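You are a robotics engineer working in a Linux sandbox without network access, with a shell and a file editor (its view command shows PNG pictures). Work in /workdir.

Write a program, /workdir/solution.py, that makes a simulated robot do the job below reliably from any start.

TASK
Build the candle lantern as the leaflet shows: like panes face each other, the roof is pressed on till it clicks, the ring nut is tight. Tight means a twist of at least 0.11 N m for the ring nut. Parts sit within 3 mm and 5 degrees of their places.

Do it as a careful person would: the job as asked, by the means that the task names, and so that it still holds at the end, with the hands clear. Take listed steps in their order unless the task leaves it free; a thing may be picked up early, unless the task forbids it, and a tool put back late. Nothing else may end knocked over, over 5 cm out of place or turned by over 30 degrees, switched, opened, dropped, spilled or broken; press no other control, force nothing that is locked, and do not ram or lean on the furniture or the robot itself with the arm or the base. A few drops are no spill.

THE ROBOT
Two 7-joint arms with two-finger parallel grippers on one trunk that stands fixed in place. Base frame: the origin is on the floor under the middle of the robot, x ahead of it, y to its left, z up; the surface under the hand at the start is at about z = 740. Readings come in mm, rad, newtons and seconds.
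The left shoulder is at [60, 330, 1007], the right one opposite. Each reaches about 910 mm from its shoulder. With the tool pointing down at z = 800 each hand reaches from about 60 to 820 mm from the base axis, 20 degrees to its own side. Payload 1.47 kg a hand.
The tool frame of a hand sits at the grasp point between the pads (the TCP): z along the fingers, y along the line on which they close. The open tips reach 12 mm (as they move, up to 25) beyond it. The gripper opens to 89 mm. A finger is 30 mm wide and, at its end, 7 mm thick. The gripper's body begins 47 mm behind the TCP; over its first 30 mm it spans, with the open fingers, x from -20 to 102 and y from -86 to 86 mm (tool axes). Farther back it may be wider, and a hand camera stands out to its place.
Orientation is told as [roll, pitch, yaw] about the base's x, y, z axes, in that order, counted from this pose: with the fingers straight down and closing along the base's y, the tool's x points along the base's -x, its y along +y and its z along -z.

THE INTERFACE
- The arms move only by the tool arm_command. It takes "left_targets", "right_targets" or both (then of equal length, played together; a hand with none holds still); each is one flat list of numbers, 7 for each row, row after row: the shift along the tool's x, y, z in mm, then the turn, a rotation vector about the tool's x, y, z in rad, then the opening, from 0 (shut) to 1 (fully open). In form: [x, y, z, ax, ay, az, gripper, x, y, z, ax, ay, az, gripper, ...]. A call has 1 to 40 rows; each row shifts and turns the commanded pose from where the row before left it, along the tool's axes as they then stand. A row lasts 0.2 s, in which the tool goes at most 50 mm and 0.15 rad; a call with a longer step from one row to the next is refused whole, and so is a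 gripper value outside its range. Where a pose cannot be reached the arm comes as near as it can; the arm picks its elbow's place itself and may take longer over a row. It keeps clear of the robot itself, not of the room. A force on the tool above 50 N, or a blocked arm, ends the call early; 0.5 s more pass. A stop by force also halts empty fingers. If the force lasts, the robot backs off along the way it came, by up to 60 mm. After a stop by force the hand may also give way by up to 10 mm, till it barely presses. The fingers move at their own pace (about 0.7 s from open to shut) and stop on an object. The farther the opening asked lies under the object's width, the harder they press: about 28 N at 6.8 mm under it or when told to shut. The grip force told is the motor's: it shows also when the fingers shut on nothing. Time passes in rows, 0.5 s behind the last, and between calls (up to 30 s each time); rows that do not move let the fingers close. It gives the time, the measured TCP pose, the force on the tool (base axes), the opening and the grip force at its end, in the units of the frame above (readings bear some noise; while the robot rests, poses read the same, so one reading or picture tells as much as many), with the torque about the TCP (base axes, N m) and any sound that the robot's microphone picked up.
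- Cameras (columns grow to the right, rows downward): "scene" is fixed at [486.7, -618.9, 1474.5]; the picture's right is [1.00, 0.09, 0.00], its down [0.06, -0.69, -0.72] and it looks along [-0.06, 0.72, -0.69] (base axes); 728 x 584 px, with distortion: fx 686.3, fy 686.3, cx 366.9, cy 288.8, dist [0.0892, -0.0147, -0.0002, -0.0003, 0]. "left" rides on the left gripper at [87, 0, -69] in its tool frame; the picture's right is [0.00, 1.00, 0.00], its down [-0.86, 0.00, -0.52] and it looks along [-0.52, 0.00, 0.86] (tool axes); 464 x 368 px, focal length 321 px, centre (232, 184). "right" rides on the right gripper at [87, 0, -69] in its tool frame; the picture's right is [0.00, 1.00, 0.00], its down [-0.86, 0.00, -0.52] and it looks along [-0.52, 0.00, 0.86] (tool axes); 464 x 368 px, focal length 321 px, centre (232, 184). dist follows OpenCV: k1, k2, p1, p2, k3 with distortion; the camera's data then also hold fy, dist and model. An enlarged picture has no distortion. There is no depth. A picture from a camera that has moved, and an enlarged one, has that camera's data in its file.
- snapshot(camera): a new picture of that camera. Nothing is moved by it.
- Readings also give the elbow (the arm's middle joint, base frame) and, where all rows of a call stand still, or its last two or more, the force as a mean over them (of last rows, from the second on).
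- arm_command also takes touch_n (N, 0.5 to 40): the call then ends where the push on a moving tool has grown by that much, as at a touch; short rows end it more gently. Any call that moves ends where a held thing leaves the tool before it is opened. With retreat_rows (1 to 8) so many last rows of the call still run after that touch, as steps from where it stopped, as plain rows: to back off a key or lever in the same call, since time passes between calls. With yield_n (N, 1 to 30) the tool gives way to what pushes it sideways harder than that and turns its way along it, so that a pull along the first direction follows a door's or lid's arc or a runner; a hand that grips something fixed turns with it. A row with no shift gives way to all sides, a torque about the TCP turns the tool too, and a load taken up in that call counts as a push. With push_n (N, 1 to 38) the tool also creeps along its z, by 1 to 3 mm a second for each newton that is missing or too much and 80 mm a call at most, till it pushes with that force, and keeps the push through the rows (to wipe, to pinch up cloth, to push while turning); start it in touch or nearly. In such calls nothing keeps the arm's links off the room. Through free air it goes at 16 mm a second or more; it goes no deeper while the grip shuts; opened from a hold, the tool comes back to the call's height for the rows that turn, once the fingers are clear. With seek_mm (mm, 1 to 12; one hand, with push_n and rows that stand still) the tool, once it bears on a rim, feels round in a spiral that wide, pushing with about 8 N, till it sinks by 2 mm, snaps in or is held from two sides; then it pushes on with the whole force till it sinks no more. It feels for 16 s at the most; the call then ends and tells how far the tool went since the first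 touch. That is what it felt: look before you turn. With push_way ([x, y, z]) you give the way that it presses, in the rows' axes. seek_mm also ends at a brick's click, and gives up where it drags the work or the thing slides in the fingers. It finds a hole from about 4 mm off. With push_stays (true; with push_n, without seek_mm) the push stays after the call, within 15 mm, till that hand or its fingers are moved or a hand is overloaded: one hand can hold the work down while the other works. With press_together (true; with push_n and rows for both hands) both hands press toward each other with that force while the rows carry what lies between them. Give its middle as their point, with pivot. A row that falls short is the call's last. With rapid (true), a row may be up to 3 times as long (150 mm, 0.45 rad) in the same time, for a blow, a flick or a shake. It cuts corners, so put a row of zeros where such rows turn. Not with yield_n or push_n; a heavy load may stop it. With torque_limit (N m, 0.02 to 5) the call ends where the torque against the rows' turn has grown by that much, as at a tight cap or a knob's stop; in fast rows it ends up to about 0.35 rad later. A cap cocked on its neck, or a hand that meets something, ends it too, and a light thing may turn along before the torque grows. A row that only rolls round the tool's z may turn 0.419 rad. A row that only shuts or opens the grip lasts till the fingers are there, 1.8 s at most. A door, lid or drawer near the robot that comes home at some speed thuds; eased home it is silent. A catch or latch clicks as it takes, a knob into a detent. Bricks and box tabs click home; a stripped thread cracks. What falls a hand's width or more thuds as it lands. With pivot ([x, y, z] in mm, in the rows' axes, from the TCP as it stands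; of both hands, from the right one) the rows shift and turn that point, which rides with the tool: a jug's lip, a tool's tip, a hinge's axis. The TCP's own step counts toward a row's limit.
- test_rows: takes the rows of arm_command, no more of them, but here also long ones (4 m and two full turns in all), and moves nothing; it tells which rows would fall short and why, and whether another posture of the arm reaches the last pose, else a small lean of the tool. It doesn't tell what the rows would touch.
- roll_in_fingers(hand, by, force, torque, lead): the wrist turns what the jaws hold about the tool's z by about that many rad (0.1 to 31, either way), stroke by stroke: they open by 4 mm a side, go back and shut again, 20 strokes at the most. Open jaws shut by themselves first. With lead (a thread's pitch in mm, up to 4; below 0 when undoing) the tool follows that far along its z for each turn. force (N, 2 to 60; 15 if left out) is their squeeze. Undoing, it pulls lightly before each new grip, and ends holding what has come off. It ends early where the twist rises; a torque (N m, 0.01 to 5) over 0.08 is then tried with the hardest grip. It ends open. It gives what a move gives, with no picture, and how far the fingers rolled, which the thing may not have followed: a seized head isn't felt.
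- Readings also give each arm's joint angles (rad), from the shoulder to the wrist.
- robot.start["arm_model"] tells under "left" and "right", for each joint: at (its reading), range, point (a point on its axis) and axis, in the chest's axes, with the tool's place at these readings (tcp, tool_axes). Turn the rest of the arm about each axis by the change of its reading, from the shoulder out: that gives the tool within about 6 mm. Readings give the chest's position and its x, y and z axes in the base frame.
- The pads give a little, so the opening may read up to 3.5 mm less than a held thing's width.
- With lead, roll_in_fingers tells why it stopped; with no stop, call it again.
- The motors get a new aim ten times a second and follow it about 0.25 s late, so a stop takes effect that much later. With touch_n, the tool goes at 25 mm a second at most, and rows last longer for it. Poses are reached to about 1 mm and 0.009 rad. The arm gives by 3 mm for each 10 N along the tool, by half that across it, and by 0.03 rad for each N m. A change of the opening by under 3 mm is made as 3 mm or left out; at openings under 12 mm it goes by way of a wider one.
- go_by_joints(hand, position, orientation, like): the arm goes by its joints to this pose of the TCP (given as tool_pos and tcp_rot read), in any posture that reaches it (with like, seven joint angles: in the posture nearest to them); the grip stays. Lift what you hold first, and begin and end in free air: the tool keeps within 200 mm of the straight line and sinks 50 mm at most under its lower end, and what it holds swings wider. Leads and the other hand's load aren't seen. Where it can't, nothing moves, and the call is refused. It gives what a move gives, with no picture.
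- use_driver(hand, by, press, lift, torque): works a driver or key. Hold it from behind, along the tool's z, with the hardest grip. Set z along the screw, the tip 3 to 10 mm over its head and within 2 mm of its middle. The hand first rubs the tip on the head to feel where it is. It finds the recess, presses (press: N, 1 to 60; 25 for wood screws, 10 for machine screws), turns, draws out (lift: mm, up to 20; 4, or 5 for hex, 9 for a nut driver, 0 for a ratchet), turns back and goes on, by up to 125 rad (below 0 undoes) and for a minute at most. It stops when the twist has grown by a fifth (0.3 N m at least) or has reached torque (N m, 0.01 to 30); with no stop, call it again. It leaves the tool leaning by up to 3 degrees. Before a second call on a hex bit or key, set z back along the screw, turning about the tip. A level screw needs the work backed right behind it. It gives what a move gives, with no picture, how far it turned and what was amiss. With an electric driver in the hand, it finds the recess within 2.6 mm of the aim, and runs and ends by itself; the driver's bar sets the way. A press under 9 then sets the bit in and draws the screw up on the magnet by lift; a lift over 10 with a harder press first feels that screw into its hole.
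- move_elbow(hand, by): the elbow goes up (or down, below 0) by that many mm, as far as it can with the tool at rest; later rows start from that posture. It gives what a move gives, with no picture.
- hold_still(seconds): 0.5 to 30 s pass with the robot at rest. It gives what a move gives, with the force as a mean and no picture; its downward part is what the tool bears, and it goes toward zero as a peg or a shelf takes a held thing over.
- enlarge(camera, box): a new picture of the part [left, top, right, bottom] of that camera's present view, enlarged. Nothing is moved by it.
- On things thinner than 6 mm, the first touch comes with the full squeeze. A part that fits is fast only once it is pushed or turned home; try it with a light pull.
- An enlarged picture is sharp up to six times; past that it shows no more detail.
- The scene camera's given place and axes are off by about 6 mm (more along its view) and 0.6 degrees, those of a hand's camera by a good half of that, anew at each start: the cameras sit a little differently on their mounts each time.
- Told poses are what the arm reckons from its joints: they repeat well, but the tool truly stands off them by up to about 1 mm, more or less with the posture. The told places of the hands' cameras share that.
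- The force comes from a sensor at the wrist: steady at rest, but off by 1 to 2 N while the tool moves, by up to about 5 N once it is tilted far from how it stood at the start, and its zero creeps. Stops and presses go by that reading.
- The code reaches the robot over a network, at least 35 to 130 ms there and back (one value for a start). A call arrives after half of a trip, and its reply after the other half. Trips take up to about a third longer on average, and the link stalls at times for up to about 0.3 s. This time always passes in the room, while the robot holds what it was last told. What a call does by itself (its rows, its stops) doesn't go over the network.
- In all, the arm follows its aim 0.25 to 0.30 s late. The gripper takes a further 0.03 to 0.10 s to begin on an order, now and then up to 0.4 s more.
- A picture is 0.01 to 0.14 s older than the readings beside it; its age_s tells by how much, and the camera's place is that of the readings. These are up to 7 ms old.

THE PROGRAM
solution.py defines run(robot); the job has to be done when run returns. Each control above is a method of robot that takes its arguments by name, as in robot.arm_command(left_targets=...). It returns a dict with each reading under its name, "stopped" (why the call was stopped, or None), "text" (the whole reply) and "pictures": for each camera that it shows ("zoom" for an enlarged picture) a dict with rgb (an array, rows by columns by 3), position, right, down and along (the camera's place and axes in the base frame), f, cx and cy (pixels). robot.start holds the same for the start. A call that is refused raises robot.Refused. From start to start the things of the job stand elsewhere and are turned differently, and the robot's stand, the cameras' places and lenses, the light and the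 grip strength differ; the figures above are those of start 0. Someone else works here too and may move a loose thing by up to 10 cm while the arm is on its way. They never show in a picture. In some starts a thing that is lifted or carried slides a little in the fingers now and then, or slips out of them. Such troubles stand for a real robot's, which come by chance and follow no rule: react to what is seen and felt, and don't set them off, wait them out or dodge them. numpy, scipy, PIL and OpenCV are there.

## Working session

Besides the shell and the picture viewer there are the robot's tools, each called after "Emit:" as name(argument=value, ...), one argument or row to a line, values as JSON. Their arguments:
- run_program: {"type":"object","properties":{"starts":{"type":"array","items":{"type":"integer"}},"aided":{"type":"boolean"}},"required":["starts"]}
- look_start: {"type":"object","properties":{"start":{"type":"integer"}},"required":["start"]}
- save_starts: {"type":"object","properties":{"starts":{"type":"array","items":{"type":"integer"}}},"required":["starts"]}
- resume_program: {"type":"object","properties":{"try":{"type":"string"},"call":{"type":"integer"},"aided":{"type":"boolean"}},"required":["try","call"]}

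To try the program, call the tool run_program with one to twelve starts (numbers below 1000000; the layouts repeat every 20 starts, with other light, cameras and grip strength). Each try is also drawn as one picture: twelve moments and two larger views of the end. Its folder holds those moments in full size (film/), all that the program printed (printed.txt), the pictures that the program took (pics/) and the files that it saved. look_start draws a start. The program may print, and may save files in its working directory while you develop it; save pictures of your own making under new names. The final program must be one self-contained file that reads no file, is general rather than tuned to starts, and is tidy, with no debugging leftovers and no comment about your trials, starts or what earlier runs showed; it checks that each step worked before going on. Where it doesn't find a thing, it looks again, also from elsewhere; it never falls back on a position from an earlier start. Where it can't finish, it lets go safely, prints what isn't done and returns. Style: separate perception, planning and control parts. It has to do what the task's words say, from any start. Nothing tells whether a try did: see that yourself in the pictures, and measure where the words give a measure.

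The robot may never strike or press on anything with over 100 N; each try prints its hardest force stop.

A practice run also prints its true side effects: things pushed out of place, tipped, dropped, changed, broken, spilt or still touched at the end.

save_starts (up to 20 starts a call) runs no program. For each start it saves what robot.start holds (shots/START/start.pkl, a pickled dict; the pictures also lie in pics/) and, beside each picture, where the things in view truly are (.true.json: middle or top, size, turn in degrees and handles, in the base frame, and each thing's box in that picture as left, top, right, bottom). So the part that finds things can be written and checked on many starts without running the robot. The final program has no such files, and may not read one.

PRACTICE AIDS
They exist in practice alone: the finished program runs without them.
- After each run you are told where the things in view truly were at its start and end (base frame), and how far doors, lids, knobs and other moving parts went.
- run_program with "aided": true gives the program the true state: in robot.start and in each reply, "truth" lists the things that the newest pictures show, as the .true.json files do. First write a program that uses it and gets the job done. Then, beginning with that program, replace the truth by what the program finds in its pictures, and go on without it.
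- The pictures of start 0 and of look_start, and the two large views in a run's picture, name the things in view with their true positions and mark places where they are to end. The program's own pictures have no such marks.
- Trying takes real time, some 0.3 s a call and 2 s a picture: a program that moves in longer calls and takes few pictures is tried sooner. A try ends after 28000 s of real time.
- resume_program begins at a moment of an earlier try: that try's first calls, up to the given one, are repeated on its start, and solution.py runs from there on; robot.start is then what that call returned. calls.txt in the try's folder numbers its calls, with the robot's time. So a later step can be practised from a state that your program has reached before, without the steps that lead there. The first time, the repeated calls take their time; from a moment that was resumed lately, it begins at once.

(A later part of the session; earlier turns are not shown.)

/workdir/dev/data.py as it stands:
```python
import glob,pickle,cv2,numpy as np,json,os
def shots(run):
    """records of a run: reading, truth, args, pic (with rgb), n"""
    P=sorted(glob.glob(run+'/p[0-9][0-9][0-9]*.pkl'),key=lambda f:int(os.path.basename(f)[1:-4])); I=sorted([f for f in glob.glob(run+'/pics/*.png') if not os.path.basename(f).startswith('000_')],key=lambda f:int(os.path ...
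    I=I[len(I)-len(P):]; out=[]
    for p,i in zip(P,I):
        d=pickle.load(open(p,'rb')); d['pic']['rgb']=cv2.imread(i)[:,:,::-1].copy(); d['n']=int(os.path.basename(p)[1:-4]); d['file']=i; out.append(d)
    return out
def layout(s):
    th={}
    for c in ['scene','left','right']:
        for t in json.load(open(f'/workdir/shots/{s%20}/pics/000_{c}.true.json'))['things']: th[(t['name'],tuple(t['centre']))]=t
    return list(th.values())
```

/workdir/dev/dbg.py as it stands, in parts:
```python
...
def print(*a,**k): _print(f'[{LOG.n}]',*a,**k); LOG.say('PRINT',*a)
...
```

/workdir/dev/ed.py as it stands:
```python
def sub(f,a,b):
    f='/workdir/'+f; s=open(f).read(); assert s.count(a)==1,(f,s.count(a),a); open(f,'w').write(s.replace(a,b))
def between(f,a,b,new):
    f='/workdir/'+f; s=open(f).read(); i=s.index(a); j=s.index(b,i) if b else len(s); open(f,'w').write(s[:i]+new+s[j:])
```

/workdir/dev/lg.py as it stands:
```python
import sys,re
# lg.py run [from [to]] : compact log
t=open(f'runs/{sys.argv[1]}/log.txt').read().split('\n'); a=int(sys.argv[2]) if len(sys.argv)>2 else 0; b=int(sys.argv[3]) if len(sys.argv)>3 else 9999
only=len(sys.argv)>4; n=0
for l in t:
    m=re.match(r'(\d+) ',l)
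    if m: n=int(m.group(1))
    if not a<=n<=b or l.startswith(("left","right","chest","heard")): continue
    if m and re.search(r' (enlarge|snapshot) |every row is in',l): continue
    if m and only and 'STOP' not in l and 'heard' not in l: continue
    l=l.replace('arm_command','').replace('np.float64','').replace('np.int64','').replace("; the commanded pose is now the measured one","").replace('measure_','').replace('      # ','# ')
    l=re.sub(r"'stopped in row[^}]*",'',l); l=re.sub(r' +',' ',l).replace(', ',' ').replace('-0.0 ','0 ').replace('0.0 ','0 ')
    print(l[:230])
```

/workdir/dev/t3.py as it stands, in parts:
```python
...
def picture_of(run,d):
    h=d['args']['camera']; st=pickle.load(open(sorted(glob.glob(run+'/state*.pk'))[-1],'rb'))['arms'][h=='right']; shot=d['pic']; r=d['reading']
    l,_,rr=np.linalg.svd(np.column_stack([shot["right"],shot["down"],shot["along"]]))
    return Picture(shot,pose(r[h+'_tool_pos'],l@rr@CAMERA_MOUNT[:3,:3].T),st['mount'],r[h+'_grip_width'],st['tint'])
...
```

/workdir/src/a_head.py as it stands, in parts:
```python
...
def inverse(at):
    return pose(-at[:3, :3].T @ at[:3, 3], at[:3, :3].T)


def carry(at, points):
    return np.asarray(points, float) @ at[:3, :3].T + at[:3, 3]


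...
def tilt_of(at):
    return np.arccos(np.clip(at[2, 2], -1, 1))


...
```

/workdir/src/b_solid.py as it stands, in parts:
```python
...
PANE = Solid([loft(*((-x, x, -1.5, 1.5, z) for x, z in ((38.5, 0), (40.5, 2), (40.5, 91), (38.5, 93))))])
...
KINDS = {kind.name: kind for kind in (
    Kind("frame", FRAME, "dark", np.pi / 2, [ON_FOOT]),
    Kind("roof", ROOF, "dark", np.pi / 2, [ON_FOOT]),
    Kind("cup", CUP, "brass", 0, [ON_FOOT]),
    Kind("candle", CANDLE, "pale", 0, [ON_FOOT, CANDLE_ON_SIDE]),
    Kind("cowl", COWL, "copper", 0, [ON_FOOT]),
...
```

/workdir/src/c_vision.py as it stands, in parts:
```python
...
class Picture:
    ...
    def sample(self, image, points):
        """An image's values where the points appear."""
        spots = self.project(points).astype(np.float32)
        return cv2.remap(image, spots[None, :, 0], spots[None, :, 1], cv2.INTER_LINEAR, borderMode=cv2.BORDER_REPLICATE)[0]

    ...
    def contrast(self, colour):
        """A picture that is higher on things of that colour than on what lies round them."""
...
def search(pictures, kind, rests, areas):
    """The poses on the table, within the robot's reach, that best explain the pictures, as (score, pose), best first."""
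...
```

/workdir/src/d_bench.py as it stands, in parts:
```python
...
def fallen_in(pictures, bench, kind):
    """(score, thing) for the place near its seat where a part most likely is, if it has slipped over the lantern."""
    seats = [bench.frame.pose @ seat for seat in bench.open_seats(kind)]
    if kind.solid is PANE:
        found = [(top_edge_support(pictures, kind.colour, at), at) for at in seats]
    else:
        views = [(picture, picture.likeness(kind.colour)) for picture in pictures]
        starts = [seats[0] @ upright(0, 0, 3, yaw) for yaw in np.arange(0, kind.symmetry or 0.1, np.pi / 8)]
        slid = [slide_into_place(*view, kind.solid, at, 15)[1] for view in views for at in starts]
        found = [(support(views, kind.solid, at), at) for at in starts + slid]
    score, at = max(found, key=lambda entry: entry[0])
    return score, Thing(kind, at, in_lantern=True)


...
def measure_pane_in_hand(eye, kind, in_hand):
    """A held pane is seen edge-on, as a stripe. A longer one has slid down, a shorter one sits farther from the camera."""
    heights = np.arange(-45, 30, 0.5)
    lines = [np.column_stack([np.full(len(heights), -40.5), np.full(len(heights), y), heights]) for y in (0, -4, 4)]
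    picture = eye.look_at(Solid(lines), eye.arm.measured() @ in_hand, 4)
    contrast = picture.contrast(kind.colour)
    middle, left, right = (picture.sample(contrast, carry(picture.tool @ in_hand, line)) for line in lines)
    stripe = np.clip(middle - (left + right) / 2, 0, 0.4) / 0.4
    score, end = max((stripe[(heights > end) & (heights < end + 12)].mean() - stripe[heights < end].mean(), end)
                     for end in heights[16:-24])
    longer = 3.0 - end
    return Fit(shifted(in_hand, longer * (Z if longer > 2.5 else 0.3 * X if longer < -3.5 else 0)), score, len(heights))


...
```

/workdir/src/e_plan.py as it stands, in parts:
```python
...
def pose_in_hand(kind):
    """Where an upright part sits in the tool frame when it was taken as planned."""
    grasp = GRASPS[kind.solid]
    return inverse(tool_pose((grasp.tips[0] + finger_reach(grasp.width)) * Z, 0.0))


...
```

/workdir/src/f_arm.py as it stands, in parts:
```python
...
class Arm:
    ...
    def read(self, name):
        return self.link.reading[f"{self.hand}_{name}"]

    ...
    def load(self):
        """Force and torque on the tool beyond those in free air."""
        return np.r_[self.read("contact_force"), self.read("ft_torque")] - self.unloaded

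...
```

View /workdir/view/a.png

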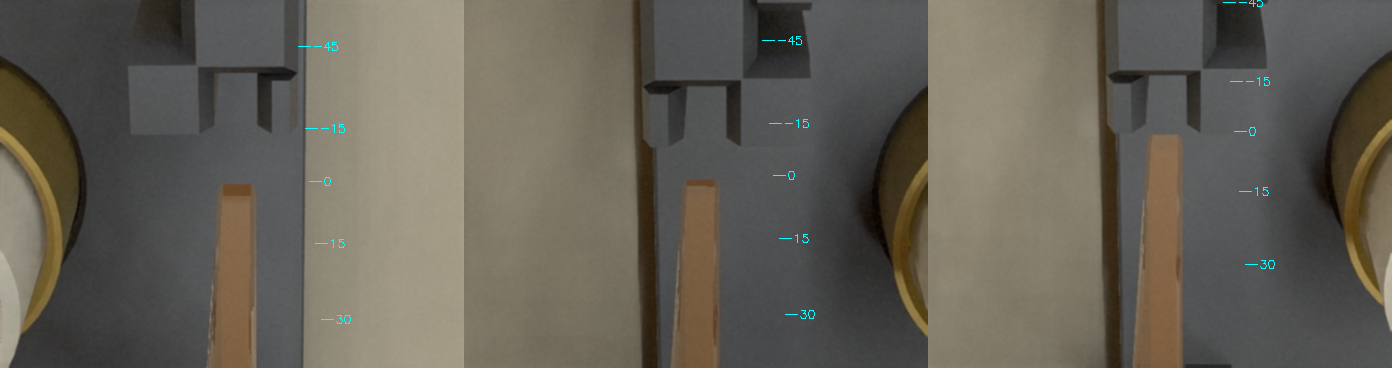

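```bash
cd /workdir && python3 dev/lg.py 038_start1009 80 125 | cut -c1-210
```

```text
80 101.3 {'touch_n': 5.0} Lx10 [523.1 388.1 823.9] [0 -0.004 3.14] F[0 0 0.2] T[0.01 -0.01 0.01] w16.4/0 q[-0.1 0 0 -0.1]
81 102.5 Lx2 [523.1 388.1 823.0] [0 -0.004 3.14] F[-0.6 0.1 0.1] T[-0.01 -0.1 0.0] w2.9/24.9 q[-0.1 0 0 -0.1]
82 104.4 Lx6 [522.8 388.6 950.9] [0 -0.002 3.14] F[-0.2 0 -0.6] T[0.01 -0.04 0.0] w2.9/24.7 q[-0.1 0 0 -0.1]
83 106.2 go_by_joints Lx0 [424.4 151.2 951.7] [-0.002 -0.003 1.58] F[-0.5 -0.2 -0.7] T[0.02 -0.08 0.0] w2.9/25.0 q[0.5 -0.1 0 -1.1]
# HELD orange pane est d[0. 0. 0.] r[0. 0. 0.] | true d[ 0.8 0.5 -1.5] tilt 0 yaw -1
# fit lantern dark q0.87 n371 d[-0.32 -0.39 -0.55] r[-0. 0. -0.08] at[470.33 151.58 739.2 ] yaw0.7
86 107.4 Lx2 [424.1 151.8 938.6] [0 0 1.587] F[-0.3 0 -0.6] T[0.02 -0.05 0.0] w2.9/25.1 q[0.5 -0.1 0 -1.1]
87 111.8 {'touch_n': 4.0} Lx19 [424.5 151.8 920.0] [0 0 1.587] F[-0.3 0.2 -0.3] T[-0.03 -0.06 0.01] w2.9/24.8 q[0.5 -0.1 0 -1.1]
88 116.5 {'touch_n': 8.0} Lx21 [424.9 151.5 837.8] [0 0 1.587] F[-0.4 0.3 -0.6] T[-0.05 -0.07 0.0] w2.9/24.7 q[0.5 -0.1 0 -1.1]
89 119.7 {'touch_n': 5.0} Lx20 [425.0 151.0 829.2] [0 -0.002 1.587] F[-0.3 0.1 0.2] T[0.04 -0.02 0.01] w2.9/24.8 q[0.5 -0.1 0 -1.1] STOP stopped in row 13 (left hand): touch
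# STEP lower orange pane True excess -0.5 xy [-0.3 -0.7] load [0. 0.1 0.8 0.02 0.03 0.01]
# STEP settle orange pane True excess -0.5 xy load [0. 0.1 0.8 0.02 0.03 0.01]
90 120.8 Lx2 [424.4 151.8 829.4] [0 -0.002 1.587] F[-0.2 -0.1 0.0] T[0.01 -0.04 0.0] w18.0/0.1 q[0.5 -0.1 0 -1.1]
# ===== orange pane cpu 4
# PLAN orange pane left>left wound 3.1/2.0 room 8/41
94 122.2 Lx3 [424.3 151.9 883.7] [0 -0.002 1.587] F[-0.2 -0.3 -0.3] T[0.04 -0.04 0.0] w18.0/0 q[0.5 -0.1 0 -1.1]
95 124.3 go_by_joints Lx0 [523.6 306.1 904.4] [0.004 -0.002 -3.141] F[-0.5 -0.2 0.0] T[0.03 -0.08 0.0] w18.0/0.1 q[0.3 -0.2 0 0.0]
96 125.8 Lx2 [523.9 305.1 904.2] [0.002 -0.002 3.14] F[-0.7 -0.2 0.0] T[0.03 -0.11 0.0] w88.7/0 q[0.3 -0.2 0 0.0]
# fit thing orange q1.00 n92 d[ 0.4 -0.33 -0.69] r[ 0. -0. -0.08] at[523.54 336.4 745.31] yaw-0.1
# fit thing orange q0.97 n94 d[ 0.01 1.24 -0.67] r[ 0. -0. -0.08] at[523.58 336.4 745.33] yaw-0.1
98 127.4 Lx2 [523.3 336.0 873.3] [-0.002 0.004 3.14] F[-0.1 -0.1 0.0] T[0.01 -0.02 0.0] w15.7/0 q[0.3 -0.3 0 -0.0]
99 130 {'touch_n': 5.0} Lx10 [523.2 336.1 823.8] [-0.002 0.004 3.14] F[-0.3 0.1 0.4] T[-0.02 -0.06 0.0] w15.7/0.1 q[0.2 -0.3 0.1 -0.1]
100 131.2 Lx2 [523.2 336.1 824.0] [-0.002 0.004 3.14] F[-0.5 -0.1 0.3] T[0.01 -0.11 0.0] w2.9/24.7 q[0.2 -0.3 0.1 -0.1]
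101 133.1 Lx6 [523.2 336.3 950.6] [-0.002 0.002 3.14] F[0 0.1 -0.5] T[-0.02 -0.01 0.0] w2.9/24.8 q[0.2 -0.3 0 -0.0]
102 135.2 go_by_joints Lx0 [516.8 151.5 951.3] [0 0.002 1.585] F[-0.1 -0.2 -0.4] T[0.02 -0.03 -0.01] w2.9/25.0 q[0.4 0 0 -1.2]
# HELD orange pane est d[-4. 0. 0.] r[0. 0. 0.] | true d[ 1.4 -0.2 -0.7] tilt 0 yaw 0
# fit lantern dark q0.80 n318 d[ 0.21 -0.4 0.25] r[-0. 0. 0.12] at[470.55 151.18 739.45] yaw0.9
105 136.3 Lx2 [516.4 147.9 938.3] [0 0.002 1.586] F[-0.2 0.1 -0.5] T[-0.01 -0.04 0.0] w2.9/25.1 q[0.4 0 0 -1.2]
106 140.3 {'touch_n': 4.0} Lx19 [517.1 147.5 925.8] [0 0.004 1.586] F[-0.2 0.1 0.6] T[-0.03 -0.02 0.0] w2.9/25.5 q[0.4 0 0 -1.2] STOP stopped in row 17 (left hand): touch
# STEP lower orange pane True excess 96.0 xy [-0.7 -0.4] load [ 0. 0. 1.1 -0.02 0.02 0. ]
# STEP settle orange pane False excess 96.0 xy load [ 0. 0. 1.1 -0.02 0.02 0. ]
107 141.8 Lx4 [516.7 148.0 950.8] [0.002 -0.004 1.586] F[-0.1 -0.1 -0.5] T[0.01 -0.01 0.0] w2.9/24.9 q[0.4 0 0 -1.2]
# HELD orange pane est d[-4. 0. 15.] r[0. 0. 0.] | true d[ 1.1 -0.3 -0.2] tilt 0 yaw 0
# fit lantern dark q0.82 n322 d[0.07 0.21 0.08] r[-0. 0. 0.02] at[470.62 151.39 739.53] yaw0.9
110 142.9 Lx2 [516.5 148.2 953.9] [0.002 -0.004 1.586] F[-0.2 0 -0.9] T[0 -0.03 0.0] w2.9/24.5 q[0.4 0 0 -1.2]
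111 147.3 {'touch_n': 4.0} Lx19 [516.5 148.2 934.8] [0.002 -0.004 1.586] F[-0.3 0 -0.4] T[0.01 -0.05 0.0] w2.9/25.0 q[0.4 0 0 -1.2]
112 149.0 {'touch_n': 8.0} Lx21 [517.0 148.5 925.8] [0 0 1.586] F[-0.4 0 0.8] T[-0.03 -0.01 0.0] w2.9/25.0 q[0.4 0 0 -1.2] STOP stopped in row 5 (left hand): touch
# STEP lower orange pane True excess 81.0 xy [ 0.4 -0.3] load [-0.2 0. 1.7 -0.03 0.02 0. ]
113 150.2 Lx3 [517.1 148.1 925.5] [-0.002 0.005 1.587] F[-0.9 0.6 4.5] T[-0.12 0.03 -0.03] w2.9/25.2 q[0.4 0 0 -1.2]
114 151.4 Lx3 [517.2 148.1 925.3] [-0.005 0.01 1.587] F[-1.0 1.3 8.9] T[-0.26 -0.01 -0.02] w2.9/24.8 q[0.4 0 0 -1.2]
115 152.6 Lx3 [517.4 148.1 925.2] [-0.005 0.012 1.587] F[-1.2 1.8 10.5] T[-0.27 0.07 -0.04] w2.9/25.1 q[0.4 0 0 -1.2]
116 153.5 Lx2 [517.8 147.6 925.3] [-0.005 0.016 1.585] F[-1.8 2.1 13.3] T[-0.35 0.13 -0.07] w2.9/25.2 q[0.4 0 0 -1.2]
117 154.7 Lx3 [516.3 147.9 925.5] [-0.004 0.005 1.587] F[0.6 -0.3 3.3] T[-0.16 -0.05 0.03] w2.9/24.8 q[0.4 0 0 -1.2]
118 155.7 Lx2 [515.9 148.4 925.6] [0 0.005 1.586] F[0.2 -0.6 2.5] T[-0.16 0 0.01] w2.9/25.1 q[0.4 0 0 -1.2]
119 156.7 Lx2 [515.7 148.5 926.1] [0 -0.002 1.587] F[0.1 -0.1 -0.4] T[0.02 0.01 0.0] w2.9/25.3 q[0.4 0 0 -1.2]
# STEP settle orange pane False excess 81.3 xy load [ 0.3 -0.1 0.5 0.02 0.04 0. ]
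120 158.3 Lx5 [517.3 148.5 966.6] [0 0 1.587] F[-0.3 0.2 -0.4] T[-0.02 -0.04 0.0] w2.9/24.8 q[0.4 0 0 -1.2]
# HELD orange pane est d[-4. 0. 15.] r[0. 0. 0.] | true d[ 1.5 0.3 -0.4] tilt 0 yaw 0
# fit lantern dark q0.77 n320 d[0.11 0.28 0.09] r[-0. 0. 0.05] at[470.73 151.67 739.63] yaw0.9
123 159.5 Lx2 [517.1 149.0 954.8] [0 0 1.587] F[0.2 0.5 -0.4] T[-0.08 0.03 0.0] w2.9/25.1 q[0.4 0 0 -1.2]
124 163.9 {'touch_n': 4.0} Lx19 [517.6 148.7 935.0] [0 0 1.587] F[-0.1 0.2 -0.2] T[-0.02 -0.01 0.0] w2.9/25.1 q[0.4 0 0 -1.2]
125 165.6 {'touch_n': 8.0} Lx21 [518.1 147.7 925.8] [-0.005 0.003 1.585] F[0.4 0 1.3] T[-0.03 0 0.01] w2.9/24.7 q[0.4 0 0 -1.2] STOP stopped in row 6 (left hand): touch
# STEP lower orange pane True excess 80.9 xy [-1. -1.7] load [ 0.2 -0.5 1.7 0.05 -0.03 0.01]
```

```bash
cd /workdir && cat > dev/h1.py <<'EOF'
exec(open('/workdir/dev/t3.py').read().split("if __name__")[0])
import re,os
out=[]
for run in sorted(glob.glob('runs/0[23][0-9]_*')):
    if int(run[5:8])<29 or not os.path.exists(run+'/log.txt') or not glob.glob(run+'/state*.pk'): continue
    L=open(run+'/log.txt').read().split('\n'); want=[]
    for i,l in enumerate(L):
        m=re.search(r'HELD (\w+ pane) est d(\[.*?\]).*true d\[(.*?)\] tilt (\S+)',l)
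        if m:
            j=i
            while L[j].lstrip().startswith('#'): j-=1
            want.append((int(L[j].split()[0]),m[1],np.array(m[3].split(),float),m[4],m[2]))
    if not want: continue
    S={d['n']:d for d in shots(run)}
    for n,name,true,tilt,est in want:
        if n not in S: continue
        p=picture_of(run,S[n]); k=KINDS[name]
        T=[t for t in S[n]['truth'] if name.split()[0] in t['name']]
        at=p.tool@pose_in_hand(k); t=min(T,key=lambda t:np.linalg.norm(t['centre']-carry(at,PANE.middle)))
        d=carry(inverse(p.tool),t['centre'])-carry(pose_in_hand(k),PANE.middle)
        hs=np.arange(-45,30,0.5); c=p.contrast(k.colour); ys=np.arange(-8,8.1,0.5)
        g=np.array([p.sample(c,carry(at,[(-40.5,y,z) for z in hs])) for y in ys])
        out.append(dict(run=run[5:],n=n,name=name,d=d,tilt=tilt,est=est,g=g))
pickle.dump(out,open('/tmp/panes.pk','wb')); print(len(out))
EOF
python3 dev/h1.py && cat > /tmp/h2.py <<'EOF'
import pickle,numpy as np,cv2
O=pickle.load(open('/tmp/panes.pk','rb'))
tiles=[np.pad(np.clip((o['g'].T+0.5)/1.5,0,1),((0,4),(0,2)),constant_values=1) for o in O]
while len(tiles)%42: tiles.append(tiles[0]*0)
im=np.vstack([np.hstack(tiles[i:i+42]) for i in range(0,len(tiles),42)])
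cv2.imwrite('/workdir/view/a.png',cv2.applyColorMap((im*255).astype(np.uint8),cv2.COLORMAP_TURBO))
EOF
python3 /tmp/h2.py
```

```text
161
```

View /workdir/view/a.png

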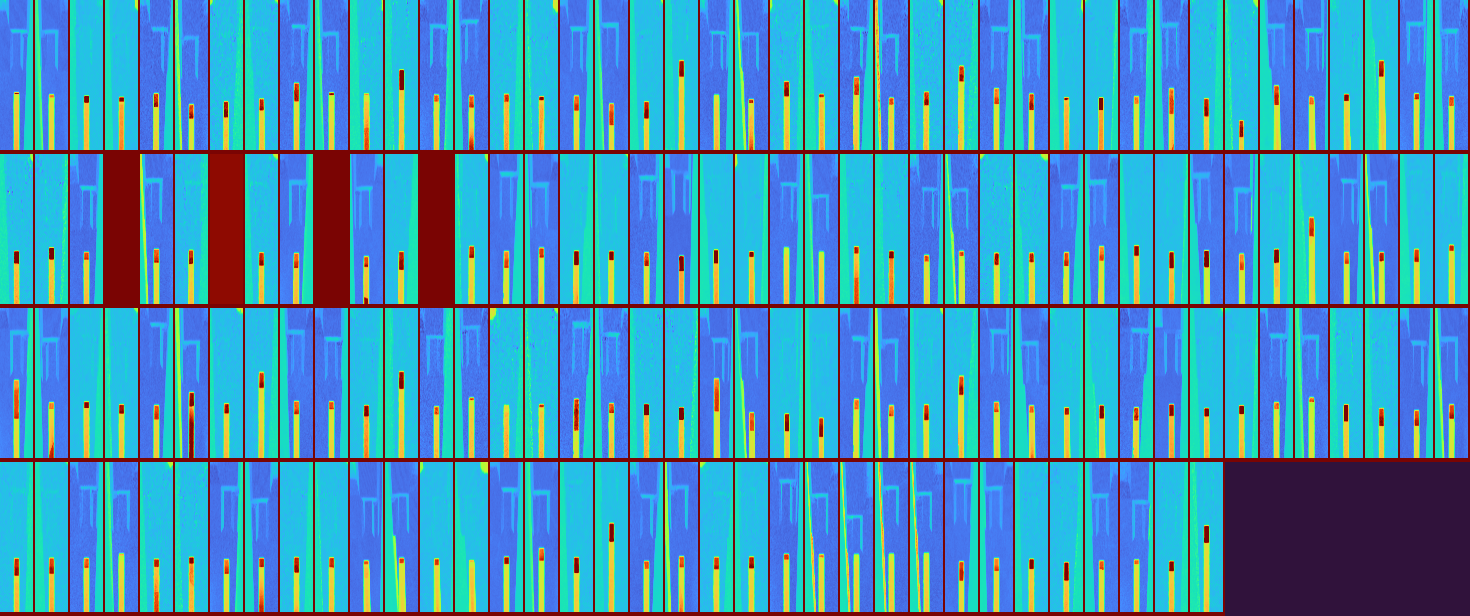

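```bash
cd /workdir && cat > /tmp/h3.py <<'EOF'
import pickle,numpy as np
np.set_printoptions(precision=1,suppress=True)
O=pickle.load(open('/tmp/panes.pk','rb')); hs=np.arange(-45,30,0.5); ys=np.arange(-8,8.1,0.5)
ramp=lambda v,a,b: np.clip((v-a)/(b-a),0,1)
R=[]
for o in O:
    if abs(float(o['tilt']))>30: continue
    g=o['g']; m,l,r=(g[np.argmin(abs(ys-y))] for y in (0,-5,5))
    s=ramp(m-np.maximum(np.minimum(l,r),0),0.1,0.3)
    gain=np.cumsum((2*s-1)[::-1])[::-1]; k=gain.argmax(); end=hs[k]
    score=s[k:k+24].mean()-s[:k].mean()
    R.append((end,*o['d'],score))
    if abs(3-end)>2.5 or score<0.85: print(o['run'],o['n'],o['name'][:1],'longer',3-end,'true',o['d'],'tilt',o['tilt'],f'{score:.2f}',o['est'])
R=np.array(R); A=np.c_[np.ones(len(R)),R[:,1],R[:,3]]; c=np.linalg.lstsq(A,R[:,0],rcond=None)[0]; print(c,np.std(A@c-R[:,0]),np.abs(A@c-R[:,0]).max())
print('x',np.percentile(R[:,1],[0,5,50,95,100]))
EOF
python3 /tmp/h3.py
```

```text
029_start23 140 o longer -4.0 true [-1.1  0.2 -0.3] tilt 0 1.00 [0. 0. 0.]
029_start24 81 o longer 6.5 true [0.1 0.3 5.3] tilt 0 1.00 [0.  0.  5.5]
029_start24 138 g longer 13.5 true [-0.3 -0.6 15.9] tilt 1 1.00 [0. 0. 0.]
029_start27 101 o longer -3.5 true [-2.   0.4 -0.4] tilt 0 0.98 [0. 0. 0.]
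029_start27 139 g longer 18.0 true [ 0.1 -0.2 15.1] tilt 0 1.00 [0.  0.  4.5]
029_start28 147 g longer 7.5 true [0.3 0.2 7.1] tilt 0 1.00 [0. 0. 8.]
029_start29 82 o longer 9.5 true [ 0.9 -0.3  5.7] tilt 0 1.00 [0.  0.  8.5]
029_start29 142 g longer 15.0 true [-0.1 -0.9 16. ] tilt 0 0.99 [0. 0. 0.]
029_start30 84 o longer 4.0 true [-0.4 -0.4  1.9] tilt 0 1.00 [0.  0.  4.5]
029_start34 102 o longer 4.0 true [-0.2  0.2  5.5] tilt 0 0.99 [0.  0.  4.5]
029_start34 168 g longer -12.0 true [-3.4 -0.6 -0.9] tilt 0 1.00 [  0.   0. -10.]
029_start37 80 o longer 5.5 true [ 0.1 -0.   4.1] tilt 0 0.99 [0.  0.  3.5]
029_start37 137 g longer 18.0 true [ 1.   0.1 15.8] tilt 0 1.00 [0. 0. 0.]
033_start5 224 o longer -3.0 true [-1.1 -0.3 -0.4] tilt 0 1.00 [0. 0. 0.]
034_start41 107 o longer -3.0 true [-1.1  0.3 -0.5] tilt 0 1.00 [0. 0. 0.]
034_start51 139 g longer 16.5 true [ 0.1 -0.  15.8] tilt 0 1.00 [0. 0. 0.]
034_start54 80 o longer 12.0 true [ 0.1  1.3 11.1] tilt 1 1.00 [ 0.   0.  11.5]
034_start55 132 o longer 6.0 true [ 0.5 -0.3  4.3] tilt 0 1.00 [0.  0.  6.5]
034_start55 169 g longer 16.0 true [-0.1 -0.6 15.9] tilt 0 1.00 [0. 0. 0.]
034_start57 141 g longer 16.5 true [ 1.2  0.6 15.7] tilt 0 1.00 [0. 0. 0.]
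034_start58 101 o longer 3.5 true [ 2.3 -0.2  0.1] tilt 0 0.98 [0. 0. 0.]
037_start63 165 o longer 12.5 true [ 0.4 -0.7 11.6] tilt 0 0.99 [ 0.  0. 13.]
037_start63 184 o longer -4.0 true [-0.2 -0.  -0.5] tilt 0 1.00 [-1.3  0.   0. ]
037_start63 203 g longer -4.5 true [-1.5 -0.1 -0.1] tilt 0 1.00 [0. 0. 0.]
037_start63 277 g longer -6.5 true [-3.  -0.4 -0.3] tilt 0 0.98 [-1.5  0.   0. ]
037_start72 214 g longer 14.0 true [-1.5 -0.8 15.9] tilt 0 1.00 [0. 0. 0.]
038_start1002 132 o longer 3.5 true [-0.3  0.4 -0.2] tilt 0 0.98 [0. 0. 0.]
038_start1003 112 o longer -3.0 true [-2.  -0.5 -0.5] tilt 0 1.00 [0. 0. 0.]
038_start1007 102 o longer 5.0 true [0.2 0.5 3.2] tilt 0 1.00 [0. 0. 6.]
038_start1007 143 g longer 17.5 true [ 0.6  0.6 16. ] tilt 0 1.00 [0. 0. 0.]
038_start1011 145 g longer 16.5 true [ 0.2  0.6 15.6] tilt 0 1.00 [0. 0. 0.]
[ 2.8 -1.7 -1. ] 1.3111794250034279 5.646321715245188
x [-3.4 -1.2 -0.1  1.1  2.3]
```

```bash
cd /workdir && grep -n "HELD .* pane.*tilt [3-9][0-9]" runs/0{29,33,34,37,38}*/log.txt | cut -c1-200; grep -A14 "HELD .* pane.*tilt [3-9][0-9]" runs/037_start63/log.txt | grep HELD
```

```text
runs/033_start14/log.txt:795:      # HELD green pane est d[0. 0. 3.] r[0. 0. 0.] | true d[ 0.5 -0.2  0. ] tilt 38 yaw 0
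runs/033_start5/log.txt:292:      # HELD orange pane est d[0. 0. 0.] r[0. 0. 0.] | true d[ 0.2 -0.9 -0.4] tilt 38 yaw 0
```

```bash
cd /workdir && grep -n "HELD .* pane" runs/033_start{5,14}/log.txt runs/037*/log.txt runs/029_start34/log.txt| cut -c1-200; python3 - <<'EOF'
import pickle
for o in pickle.load(open('/tmp/panes.pk','rb')):
    if o['g'].min()>0.6: print(o['run'],o['n'],o['tilt'],o['d'].round(1),o['est'])
EOF
```

```text
runs/033_start5/log.txt:216:      # HELD orange pane est d[0. 0. 0.] r[0. 0. 0.] | true d[-0.9  0.2 -0.1] tilt 0 yaw -0
runs/033_start5/log.txt:292:      # HELD orange pane est d[0. 0. 0.] r[0. 0. 0.] | true d[ 0.2 -0.9 -0.4] tilt 38 yaw 0
runs/033_start5/log.txt:303:      # HELD orange pane est d[0. 0. 0.] r[0. 0. 0.] | true d[-1.4 -0.3 -0.4] tilt 0 yaw -0
runs/033_start5/log.txt:330:      # HELD green pane est d[0. 0. 0.] r[0. 0. 0.] | true d[-0.6 -0.3 -0.4] tilt 0 yaw -0
runs/033_start5/log.txt:409:      # HELD green pane est d[0. 0. 3.] r[0. 0. 0.] | true d[ 0.8 -0.2  0.2] tilt 142 yaw 0
runs/033_start5/log.txt:420:      # HELD green pane est d[0.  0.  4.5] r[0. 0. 0.] | true d[ 1.5 -0.3 -0.1] tilt 180 yaw -0
runs/033_start14/log.txt:603:      # HELD orange pane est d[0. 0. 0.] r[0. 0. 0.] | true d[ 0.3 -0.4 -1. ] tilt 0 yaw 0
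runs/033_start14/log.txt:678:      # HELD orange pane est d[0. 0. 0.] r[0. 0. 0.] | true d[ 0.1  0.3 -0.8] tilt 142 yaw 0
runs/033_start14/log.txt:689:      # HELD orange pane est d[0. 0. 0.] r[0. 0. 0.] | true d[ 0.1  0.2 -1. ] tilt 180 yaw 0
runs/033_start14/log.txt:716:      # HELD green pane est d[0. 0. 0.] r[0. 0. 0.] | true d[-0.1 -0.4 -0.2] tilt 0 yaw 0
runs/033_start14/log.txt:795:      # HELD green pane est d[0. 0. 3.] r[0. 0. 0.] | true d[ 0.5 -0.2  0. ] tilt 38 yaw 0
runs/033_start14/log.txt:806:      # HELD green pane est d[0. 0. 0.] r[0. 0. 0.] | true d[-0.3 -0.5 -0.1] tilt 0 yaw 1
runs/037_start63/log.txt:219:      # HELD orange pane est d[ 0.  0. 13.] r[0. 0. 0.] | true d[ 0.2 -0.6 11.9] tilt 0 yaw 0
runs/037_start63/log.txt:246:      # HELD orange pane est d[-1.3  0.   0. ] r[0. 0. 0.] | true d[-0.5 -0.  -0.1] tilt 0 yaw 0
runs/037_start63/log.txt:273:      # HELD green pane est d[0. 0. 0.] r[0. 0. 0.] | true d[-1.1 -0.  -0.2] tilt 0 yaw 0
runs/037_start63/log.txt:369:      # HELD green pane est d[-1.5  0.   0. ] r[0. 0. 0.] | true d[-2.8 -0.4  0.1] tilt 0 yaw 0
runs/037_start72/log.txt:204:      # HELD orange pane est d[0. 0. 5.] r[0. 0. 0.] | true d[ 1.2 -0.2 -0.3] tilt 0 yaw -0
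runs/037_start72/log.txt:231:      # HELD orange pane est d[0. 0. 0.] r[0. 0. 0.] | true d[ 0.2 -0.9 -0.7] tilt 0 yaw -0
runs/037_start72/log.txt:258:      # HELD green pane est d[0. 0. 0.] r[0. 0. 0.] | true d[-0.6 -0.1 -0.5] tilt 0 yaw -0
runs/037_start72/log.txt:288:      # HELD green pane est d[0. 0. 0.] r[0. 0. 0.] | true d[-1.5 -0.8 -0.1] tilt 0 yaw -0
runs/029_start34/log.txt:128:      # HELD orange pane est d[0. 0. 0.] r[0. 0. 0.] | true d[ 0.  -0.1 -0.9] tilt 0 yaw -0
runs/029_start34/log.txt:154:      # HELD orange pane est d[0.  0.  4.5] r[0. 0. 0.] | true d[-0.3  0.2  5.6] tilt 0 yaw -0
runs/029_start34/log.txt:180:      # HELD green pane est d[0. 0. 0.] r[0. 0. 0.] | true d[-0.5 -0.6  0.7] tilt 0 yaw -0
runs/029_start34/log.txt:240:      # HELD green pane est d[  0.   0. -10.] r[0. 0. 0.] | true d[-2.9 -0.6 -0.7] tilt 0 yaw -0
033_start14 467 142 [ 16.6   0.5 -18.4] [0. 0. 0.]
033_start14 553 38 [ 17.2  -0.2 -17.4] [0. 0. 3.]
033_start5 214 38 [ 17.5  -0.9 -18.4] [0. 0. 0.]
033_start5 300 142 [ 17.4  -0.1 -17.5] [0. 0. 3.]
```

```bash
cd /workdir && cat > /tmp/ed1.py <<'EOF'
exec(open('/workdir/dev/ed.py').read())
sub('src/d_bench.py','''heights]) for y in (0, -4, 4)]''','''heights]) for y in (0, -5, 5)]''')
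sub('src/d_bench.py','''    stripe = np.clip(middle - (left + right) / 2, 0, 0.4) / 0.4
    score, end = max((stripe[(heights > end) & (heights < end + 12)].mean() - stripe[heights < end].mean(), end)
                     for end in heights[16:-24])
    longer = 3.0 - end
''','''    stripe = ramp(middle - np.maximum(np.minimum(left, right), 0), 0.1, 0.3)
    end = max(range(16, len(heights) - 24), key=lambda end: np.sum(stripe[end:] - 0.5))
    score, longer = stripe[end:end + 24].mean() - stripe[:end].mean(), 3.0 - heights[end]
''')
sub('src/d_bench.py','''    if kind.solid is PANE:
        return measure_pane_in_hand(eye, kind, in_hand)''','''    if kind.solid is PANE and tilt_of(in_hand) > 2.5:
        return measure_pane_in_hand(eye, kind, in_hand)''')
EOF
python3 /tmp/ed1.py && cat dev/e31.py; ls runs/038_start1009 | head -0; python3 dev/lg.py 038_start1009 150 180 | cut -c1-200
```

```text
# parts are toppled once on a free spot
_dropped=set(); _set_in=Builder.set_in; WHICH=(1,2,5,8)
def _toppling(b,hold,seat):
    key=len(b.bench.built)
    if key in _dropped or key not in WHICH: return _set_in(b,hold,seat)
    _dropped.add(key); arm=hold.arm; so=hold.kind.solid; H=b.hands
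    rng=np.random.default_rng(int(abs(b.bench.frame.pose[0,3]*7))+key)
    spot=free_spots(H.arms,b.bench,Thing(KINDS['roof'],np.eye(4)))[0]
    if so is NUT: H.put_down(hold,upright(spot[0],spot[1],TABLE,arm.bearing(pose(spot))+arm.side*1.2))
    else:
        head=arm.bearing(pose(spot))+arm.side*rng.uniform(.8,2.6); lean=(0,.75,0) if so is CANDLE else (.5*rng.choice([-1,1]),0,0)
        tool=tool_pose((0,0,0),head,lean); P=carry(tool@hold.in_hand,so.points); ax=(tool@hold.in_hand)[:3,2]*(1,1,0); ax/=np.linalg.norm(ax)
        foot=P[P[:,2]<P[:,2].min()+.5].mean(0); tool=shifted(tool,np.r_[spot[:2],TABLE+2]-foot-ax*(20 if so is CANDLE else 46))
        H.travel(arm,tool); arm.hold=None; arm.grip(80.); arm.move(arm.aim@pose((0,0,-90)),step=20.)
    LOG.say('DROPPED',hold.kind.name)
    raise Setback('test drop')
Builder.set_in=_toppling
150 195.8 Lx4 [516.1 149.0 975.8] [0.001 0.002 1.585] F[0.1 0.2 -0.7] T[-0.03 0 0.0] w2.9/25.3 q[0.4 0 0 -1.2]
151 198.0 go_by_joints Lx0 [527.3 336.5 966.3] [0 0.004 -3.142] F[0 0.1 -0.6] T[-0.02 -0.01 0.0] w2.9/24.9 q[0.2 -0.2 0 -0.0]
152 199.3 Lx4 [526.9 336.0 883.9] [0 0.004 3.14] F[-0.1 0 -0.4] T[-0.01 -0.02 0.0] w2.9/24.9 q[0.2 -0.2 0 -0.0]
153 201.9 {'touch_n': 5.0} Lx10 [527.1 336.0 845.0] [0 0.004 3.14] F[0 -0.1 -0.6] T[0.01 -0.01 0.0] w2.9/24.5 q[0.2 -0.2 0 -0.0]
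154 203.5 {'touch_n': 4.0} Lx18 [527.2 336.0 843.4] [0 0.005 3.14] F[-0.2 -0.1 0.5] T[0 -0.03 0.01] w2.9/24.6 q[0.2 -0.2 0 -0.0] STOP stopped in row 5 (left hand): touch
155 204.7 Lx2 [527.2 336.0 843.4] [0 0.005 3.14] F[0 0.2 0.1] T[-0.04 0.01 0.0] w18.0/0.1 q[0.2 -0.2 0 -0.0]
156 205.9 Lx3 [526.9 336.4 891.2] [0 0.005 3.14] F[0 0 -0.1] T[0 0 0.0] w18.0/0 q[0.2 -0.2 0 -0.0]
157 209.8 go_by_joints Lx0 [339.9 460.2 1019.8] [0.002 0.251 0.703] F[0.2 0 0.0] T[0 0.02 0.0] w18.0/0.1 q[-0.1 -0.3 0 -2.8]
158 211.4 go_by_joints Lx0 [370.4 329.7 1119.9] [0 0.258 0.222] F[0.3 0 0.0] T[0.01 0.05 0.0] w18.0/0 q[0.4 -0.4 0 -2.8]
159 212.6 Lx2 [370.4 330 1119.8] [0 0.258 0.222] F[0.1 0 0.2] T[-0.01 0.01 0.0] w14.0/0.1 q[0.4 -0.4 0 -2.8]
161 214.1 go_by_joints Lx0 [369.7 129.8 1119.8] [0 0.26 -0.003] F[0.1 0.1 0.2] T[-0.02 0.01 0.0] w14.0/0 q[0.9 -0.3 0.1 -2.6]
162 215.7 Lx2 [369.5 130 1119.7] [-0.002 0.26 -0.003] F[0.2 0 -0.1] T[-0.01 0.03 0.0] w88.7/0 q[0.9 -0.3 0.1 -2.6]
164 217.6 go_by_joints Lx0 [339.8 461.0 1019.9] [0.002 0.253 0.705] F[0.1 0 0.0] T[0 0.01 0.0] w88.7/0.1 q[-0.1 -0.3 0 -2.8]
165 219.2 go_by_joints Rx0 [369.7 -329.1 1120.4] [0.002 0.26 -0.22] F[-0.2 -0.3 -1.2] T[0.07 -0.01 -0.02] w88.4/0.1 q[0.4 -0.4 0 -2.8]
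166 220.8 Rx2 [369.9 -329.9 1120.3] [0.002 0.262 -0.22] F[0.2 -0.1 -0.8] T[0.03 0.04 0.0] w14.0/0 q[0.4 -0.4 0 -2.8]
168 222.3 go_by_joints Rx0 [369.5 -129.0 1119.6] [0 0.264 -0.002] F[0 0.2 -1.0] T[-0.03 0.03 0.0] w14.0/0.1 q[0.9 -0.3 0.1 -2.6]
169 223.9 Rx2 [369.9 -130.3 1119.7] [0 0.264 -0.002] F[0.2 -0.1 -1.0] T[0.02 0.05 0.0] w88.7/0.1 q[0.9 -0.3 0.1 -2.6]
# fit lantern_in_place dark q0.88 n248 d[-0.16 0.28 0.06] r[ 0. -0. -0.1] at[470.47 151.61 739.68] yaw0.8
# SURVEY [471. 151. 794.] True True [('roof' 515 -38 768) ('cowl' 353 -12 746) ('nut_' 493 -220 748) ('green pane' 524 234 792) ('green pane' 524 286 792) ('orange pane' 524 338 792)]
# ===== orange pane cpu 6
171 227.0 go_by_joints Rx0 [339.4 -460.7 1019.9] [0 0.251 -0.705] F[0.3 -0.5 -0.6] T[0.07 0.04 -0.01] w88.7/0.1 q[-0.1 -0.3 0 -2.8]
# PLAN orange pane left>left wound 3.1/2.0 room 8/43
175 231.2 go_by_joints Lx0 [523.5 307.2 903.7] [0 -0.003 3.14] F[-0.2 0.4 0.2] T[-0.08 -0.03 0.0] w88.7/0.2 q[0 0.1 0 0.0]
# fit thing orange q0.22 n93 d[-1.77 -0.92 -0.34] r[ 0. -0. 2.97] at[511.37 338.52 745.66] yaw3.0
# fit thing orange q0.49 n104 d[-5.04 1.53 -0.05] r[ 0. -0. 5.36] at[518.63 339.25 745.95] yaw5.4
# PRINT Looking again as the orange pane is not seen where it was.
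177 232.2 Lx2 [523.6 307.5 904.0] [0.002 -0.002 3.14] F[-0.2 0.5 0.0] T[-0.09 -0.04 0.0] w88.7/0 q[0 0.1 0 0.0]
178 233.2 Rx2 [340 -459.6 1019.7] [0 0.248 -0.702] F[0 -0.3 -0.7] T[0.07 0.02 -0.01] w88.7/0.1 q[-0.1 -0.3 0 -2.8]
179 234.2 Lx2 [523.6 307.5 904.0] [0.002 -0.002 3.14] F[-0.1 0.4 0.0] T[-0.07 -0.02 0.0] w88.7/0.2 q[0 0.1 0 0.0]
180 235.7 Lx4 [523.6 308.0 954.3] [0.002 -0.002 3.14] F[-0.1 0.2 -0.2] T[-0.04 -0.01 0.01] w88.7/0 q[0 0.1 0 0.0]
```

```bash
cd /workdir && for r in runs/0{29,34,37,38}*; do awk -v r=${r#runs/} '/=====/{p=$3" "$4} /PRINT (Look|Stop)/{sub(/.*PRINT /,""); print r, p, $0}' $r/log.txt; done | cut -c1-150 | grep -v 1009
```

```text
029_start24 nut cpu Looking again, as the fingers closed to 15.7 mm, not on the nut.
029_start24 nut cpu Looking again, as the fingers closed to 15.0 mm, not on the nut.
029_start27 cowl cpu Looking again, as the fingers met something on their way to the cowl.
029_start28 orange pane Looking again, as the part slipped out of the fingers.
029_start28 roof cpu Looking again, as the part slipped out of the fingers.
029_start29 roof cpu Looking again, as the part slipped out of the fingers.
029_start29 roof cpu Looking again, as the part slipped out of the fingers.
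029_start29 roof cpu Looking again, as the roof is not seen where it was.
029_start34 green pane Looking again, as the part slipped out of the fingers.
029_start34 nut cpu Looking again, as the part slipped out of the fingers.
029_start38 cup cpu Looking again, as the part slipped out of the fingers.
029_start38 cup cpu Looking again, as no hand can bring the cup to the frame.
029_start38 cup cpu Looking again, as no hand can bring the cup to the frame.
029_start38 cup cpu Stopped, as no hand can bring the cup to the frame.
029_start39 green pane Looking again, as the part slipped out of the fingers.
029_start39 green pane Looking again, as the part slipped out of the fingers.
034_start46 roof cpu Looking again, as the fingers closed to 34.7 mm, not on the roof.
034_start52 roof cpu Looking again, as the roof is not seen where it was.
034_start52 roof cpu Looking again, as no hand can bring the roof to the frame.
034_start54 nut cpu Looking again, as the part slipped out of the fingers.
034_start55 cup cpu Looking again, as the part slipped out of the fingers.
034_start59 cowl cpu Looking again, as the fingers closed to 47.2 mm, not on the cowl.
037_start63  Looking again, as the fingers met something on their way to the cup.
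037_start63 green pane Looking again, as the part slipped out of the fingers.
037_start63 green pane Looking again, as the part slipped out of the fingers.
037_start63 cowl cpu Looking again, as the part slipped out of the fingers.
037_start63 cowl cpu Looking again, as the part slipped out of the fingers.
037_start63 nut cpu Looking again, as the part slipped out of the fingers.
038_start1001 roof cpu Looking again, as the fingers closed to 35.6 mm, not on the roof.
038_start1002 cup cpu Looking again, as the fingers met something on their way to the cup.
038_start1002 nut cpu Looking again, as the part slipped out of the fingers.
```

```bash
cd /workdir && for r in 029_start28 029_start34 029_start39 037_start63; do echo == $r; awk '/=====/{p=$4} /PRINT Look.*slipped/{if(p=="pane"){print a2; print a1; f=1}} /SURVEY/{if(f){print; f=0}} {a2=a1; a1=$0}' runs/$r/log.txt | sed -e 's/T\[[^]]*\]//' -e 's/q\[[^]]*\]//' | cut -c1-260; done
```

```text
== 029_start28
97 132.8 arm_command  Lx2 [524.8, 335.9, 824.4] [0.003, 0.0, 3.14] F[0.3, 0.1, 0.2]  w2.7/24.8 
98 134.3 arm_command  Lx6 [524.5, 336.2, 923.5] [0.003, 0.0, 3.138] F[0.1, 0.3, -0.4]  w0.0/23.4  STOP stopped in row 5 (left hand): the held thing left the tool
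      # SURVEY [543. 101. 794.] True True [('roof', 604, -67, 768), ('cowl', 376, 105, 746), ('nut', 411, -40, 748), ('green pane', 527, 233, 792), ('green pane', 527, 285, 792), ('orange pane', 527, 337, 792)]
== 029_start34
137 194.1 arm_command  Lx2 [474.0, 181.7, 823.8] [0.0, 0.004, 0.0] F[0.1, -0.3, -0.3]  w2.8/25.3 
138 195.7 arm_command  Lx6 [474.2, 181.8, 932.1] [0.0, 0.002, 0.0] F[0.2, -0.3, -0.2]  w0.0/20.1  STOP stopped in row 5 (left hand): the held thing left the tool
      # SURVEY [461.  28. 793.] True True [('roof', 399, -184, 768), ('cowl', 343, -5, 746), ('nut', 540, -88, 748), ('green pane', 474, 182, 792)]
== 029_start39
120 161.2 arm_command  Rx2 [425.9, 82.2, 824.1] [0.002, -0.002, -0.004] F[-0.5, -0.6, -0.4]  w2.6/24.9 
121 162.7 arm_command  Rx6 [425.6, 81.5, 924.5] [0.003, -0.002, -0.004] F[-0.3, -0.2, -0.8]  w0.0/22.5  STOP stopped in row 5 (right hand): the held thing left the tool
      # SURVEY [ 438. -159.  794.] True True [('roof', 301, -317, 768), ('cowl', 416, -8, 746), ('nut', 332, -166, 748), ('green pane', 426, 83, 792), ('green pane', 426, 135, 792)]
166 220.8 arm_command  Rx2 [424.9, 134.6, 824.4] [0.002, -0.002, -0.007] F[-0.1, -0.4, -0.1]  w2.6/24.7 
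167 222.5 arm_command  Rx6 [425.5, 134.2, 930.2] [0.002, -0.002, -0.007] F[-0.3, 0.3, 0.1]  w0.0/23.1  STOP stopped in row 5 (right hand): the held thing left the tool
      # SURVEY [ 438. -159.  794.] True True [('roof', 301, -317, 768), ('cowl', 416, -9, 746), ('nut', 332, -166, 748), ('green pane', 425, 134, 792)]
== 037_start63
220 331.8 arm_command  Rx2 [523.8, 81.8, 840.2] [-0.003, 0.0, -0.009] F[0.3, -0.1, -0.1]  w2.8/24.9 
221 333.3 arm_command  Rx6 [523.9, 82.2, 946.0] [-0.003, 0.0, -0.009] F[0.4, 0.3, -0.6]  w0.0/21.9  STOP stopped in row 5 (right hand): the held thing left the tool
      # SURVEY [574. -32. 793.] True True [('roof', 403, -9, 768), ('cowl', 485, -214, 746), ('nut_', 497, -322, 748), ('green pane', 524, 83, 792)]
247 366.1 arm_command  Rx2 [508.9, 82.4, 824.3] [0.002, 0.002, -0.031] F[1.2, 2.6, -0.1]  w3.6/25.3 
248 367.8 arm_command  Rx6 [509.0, 81.1, 938.6] [0.0, 0.002, -0.054] F[0.3, 0.1, -0.4]  w0.0/23.0  STOP stopped in row 5 (right hand): the held thing left the tool
      # SURVEY [574. -32. 793.] True True [('roof', 403, -9, 768), ('cowl', 486, -214, 746), ('nut_', 497, -322, 748), ('green pane', 524, 84, 792)]
```

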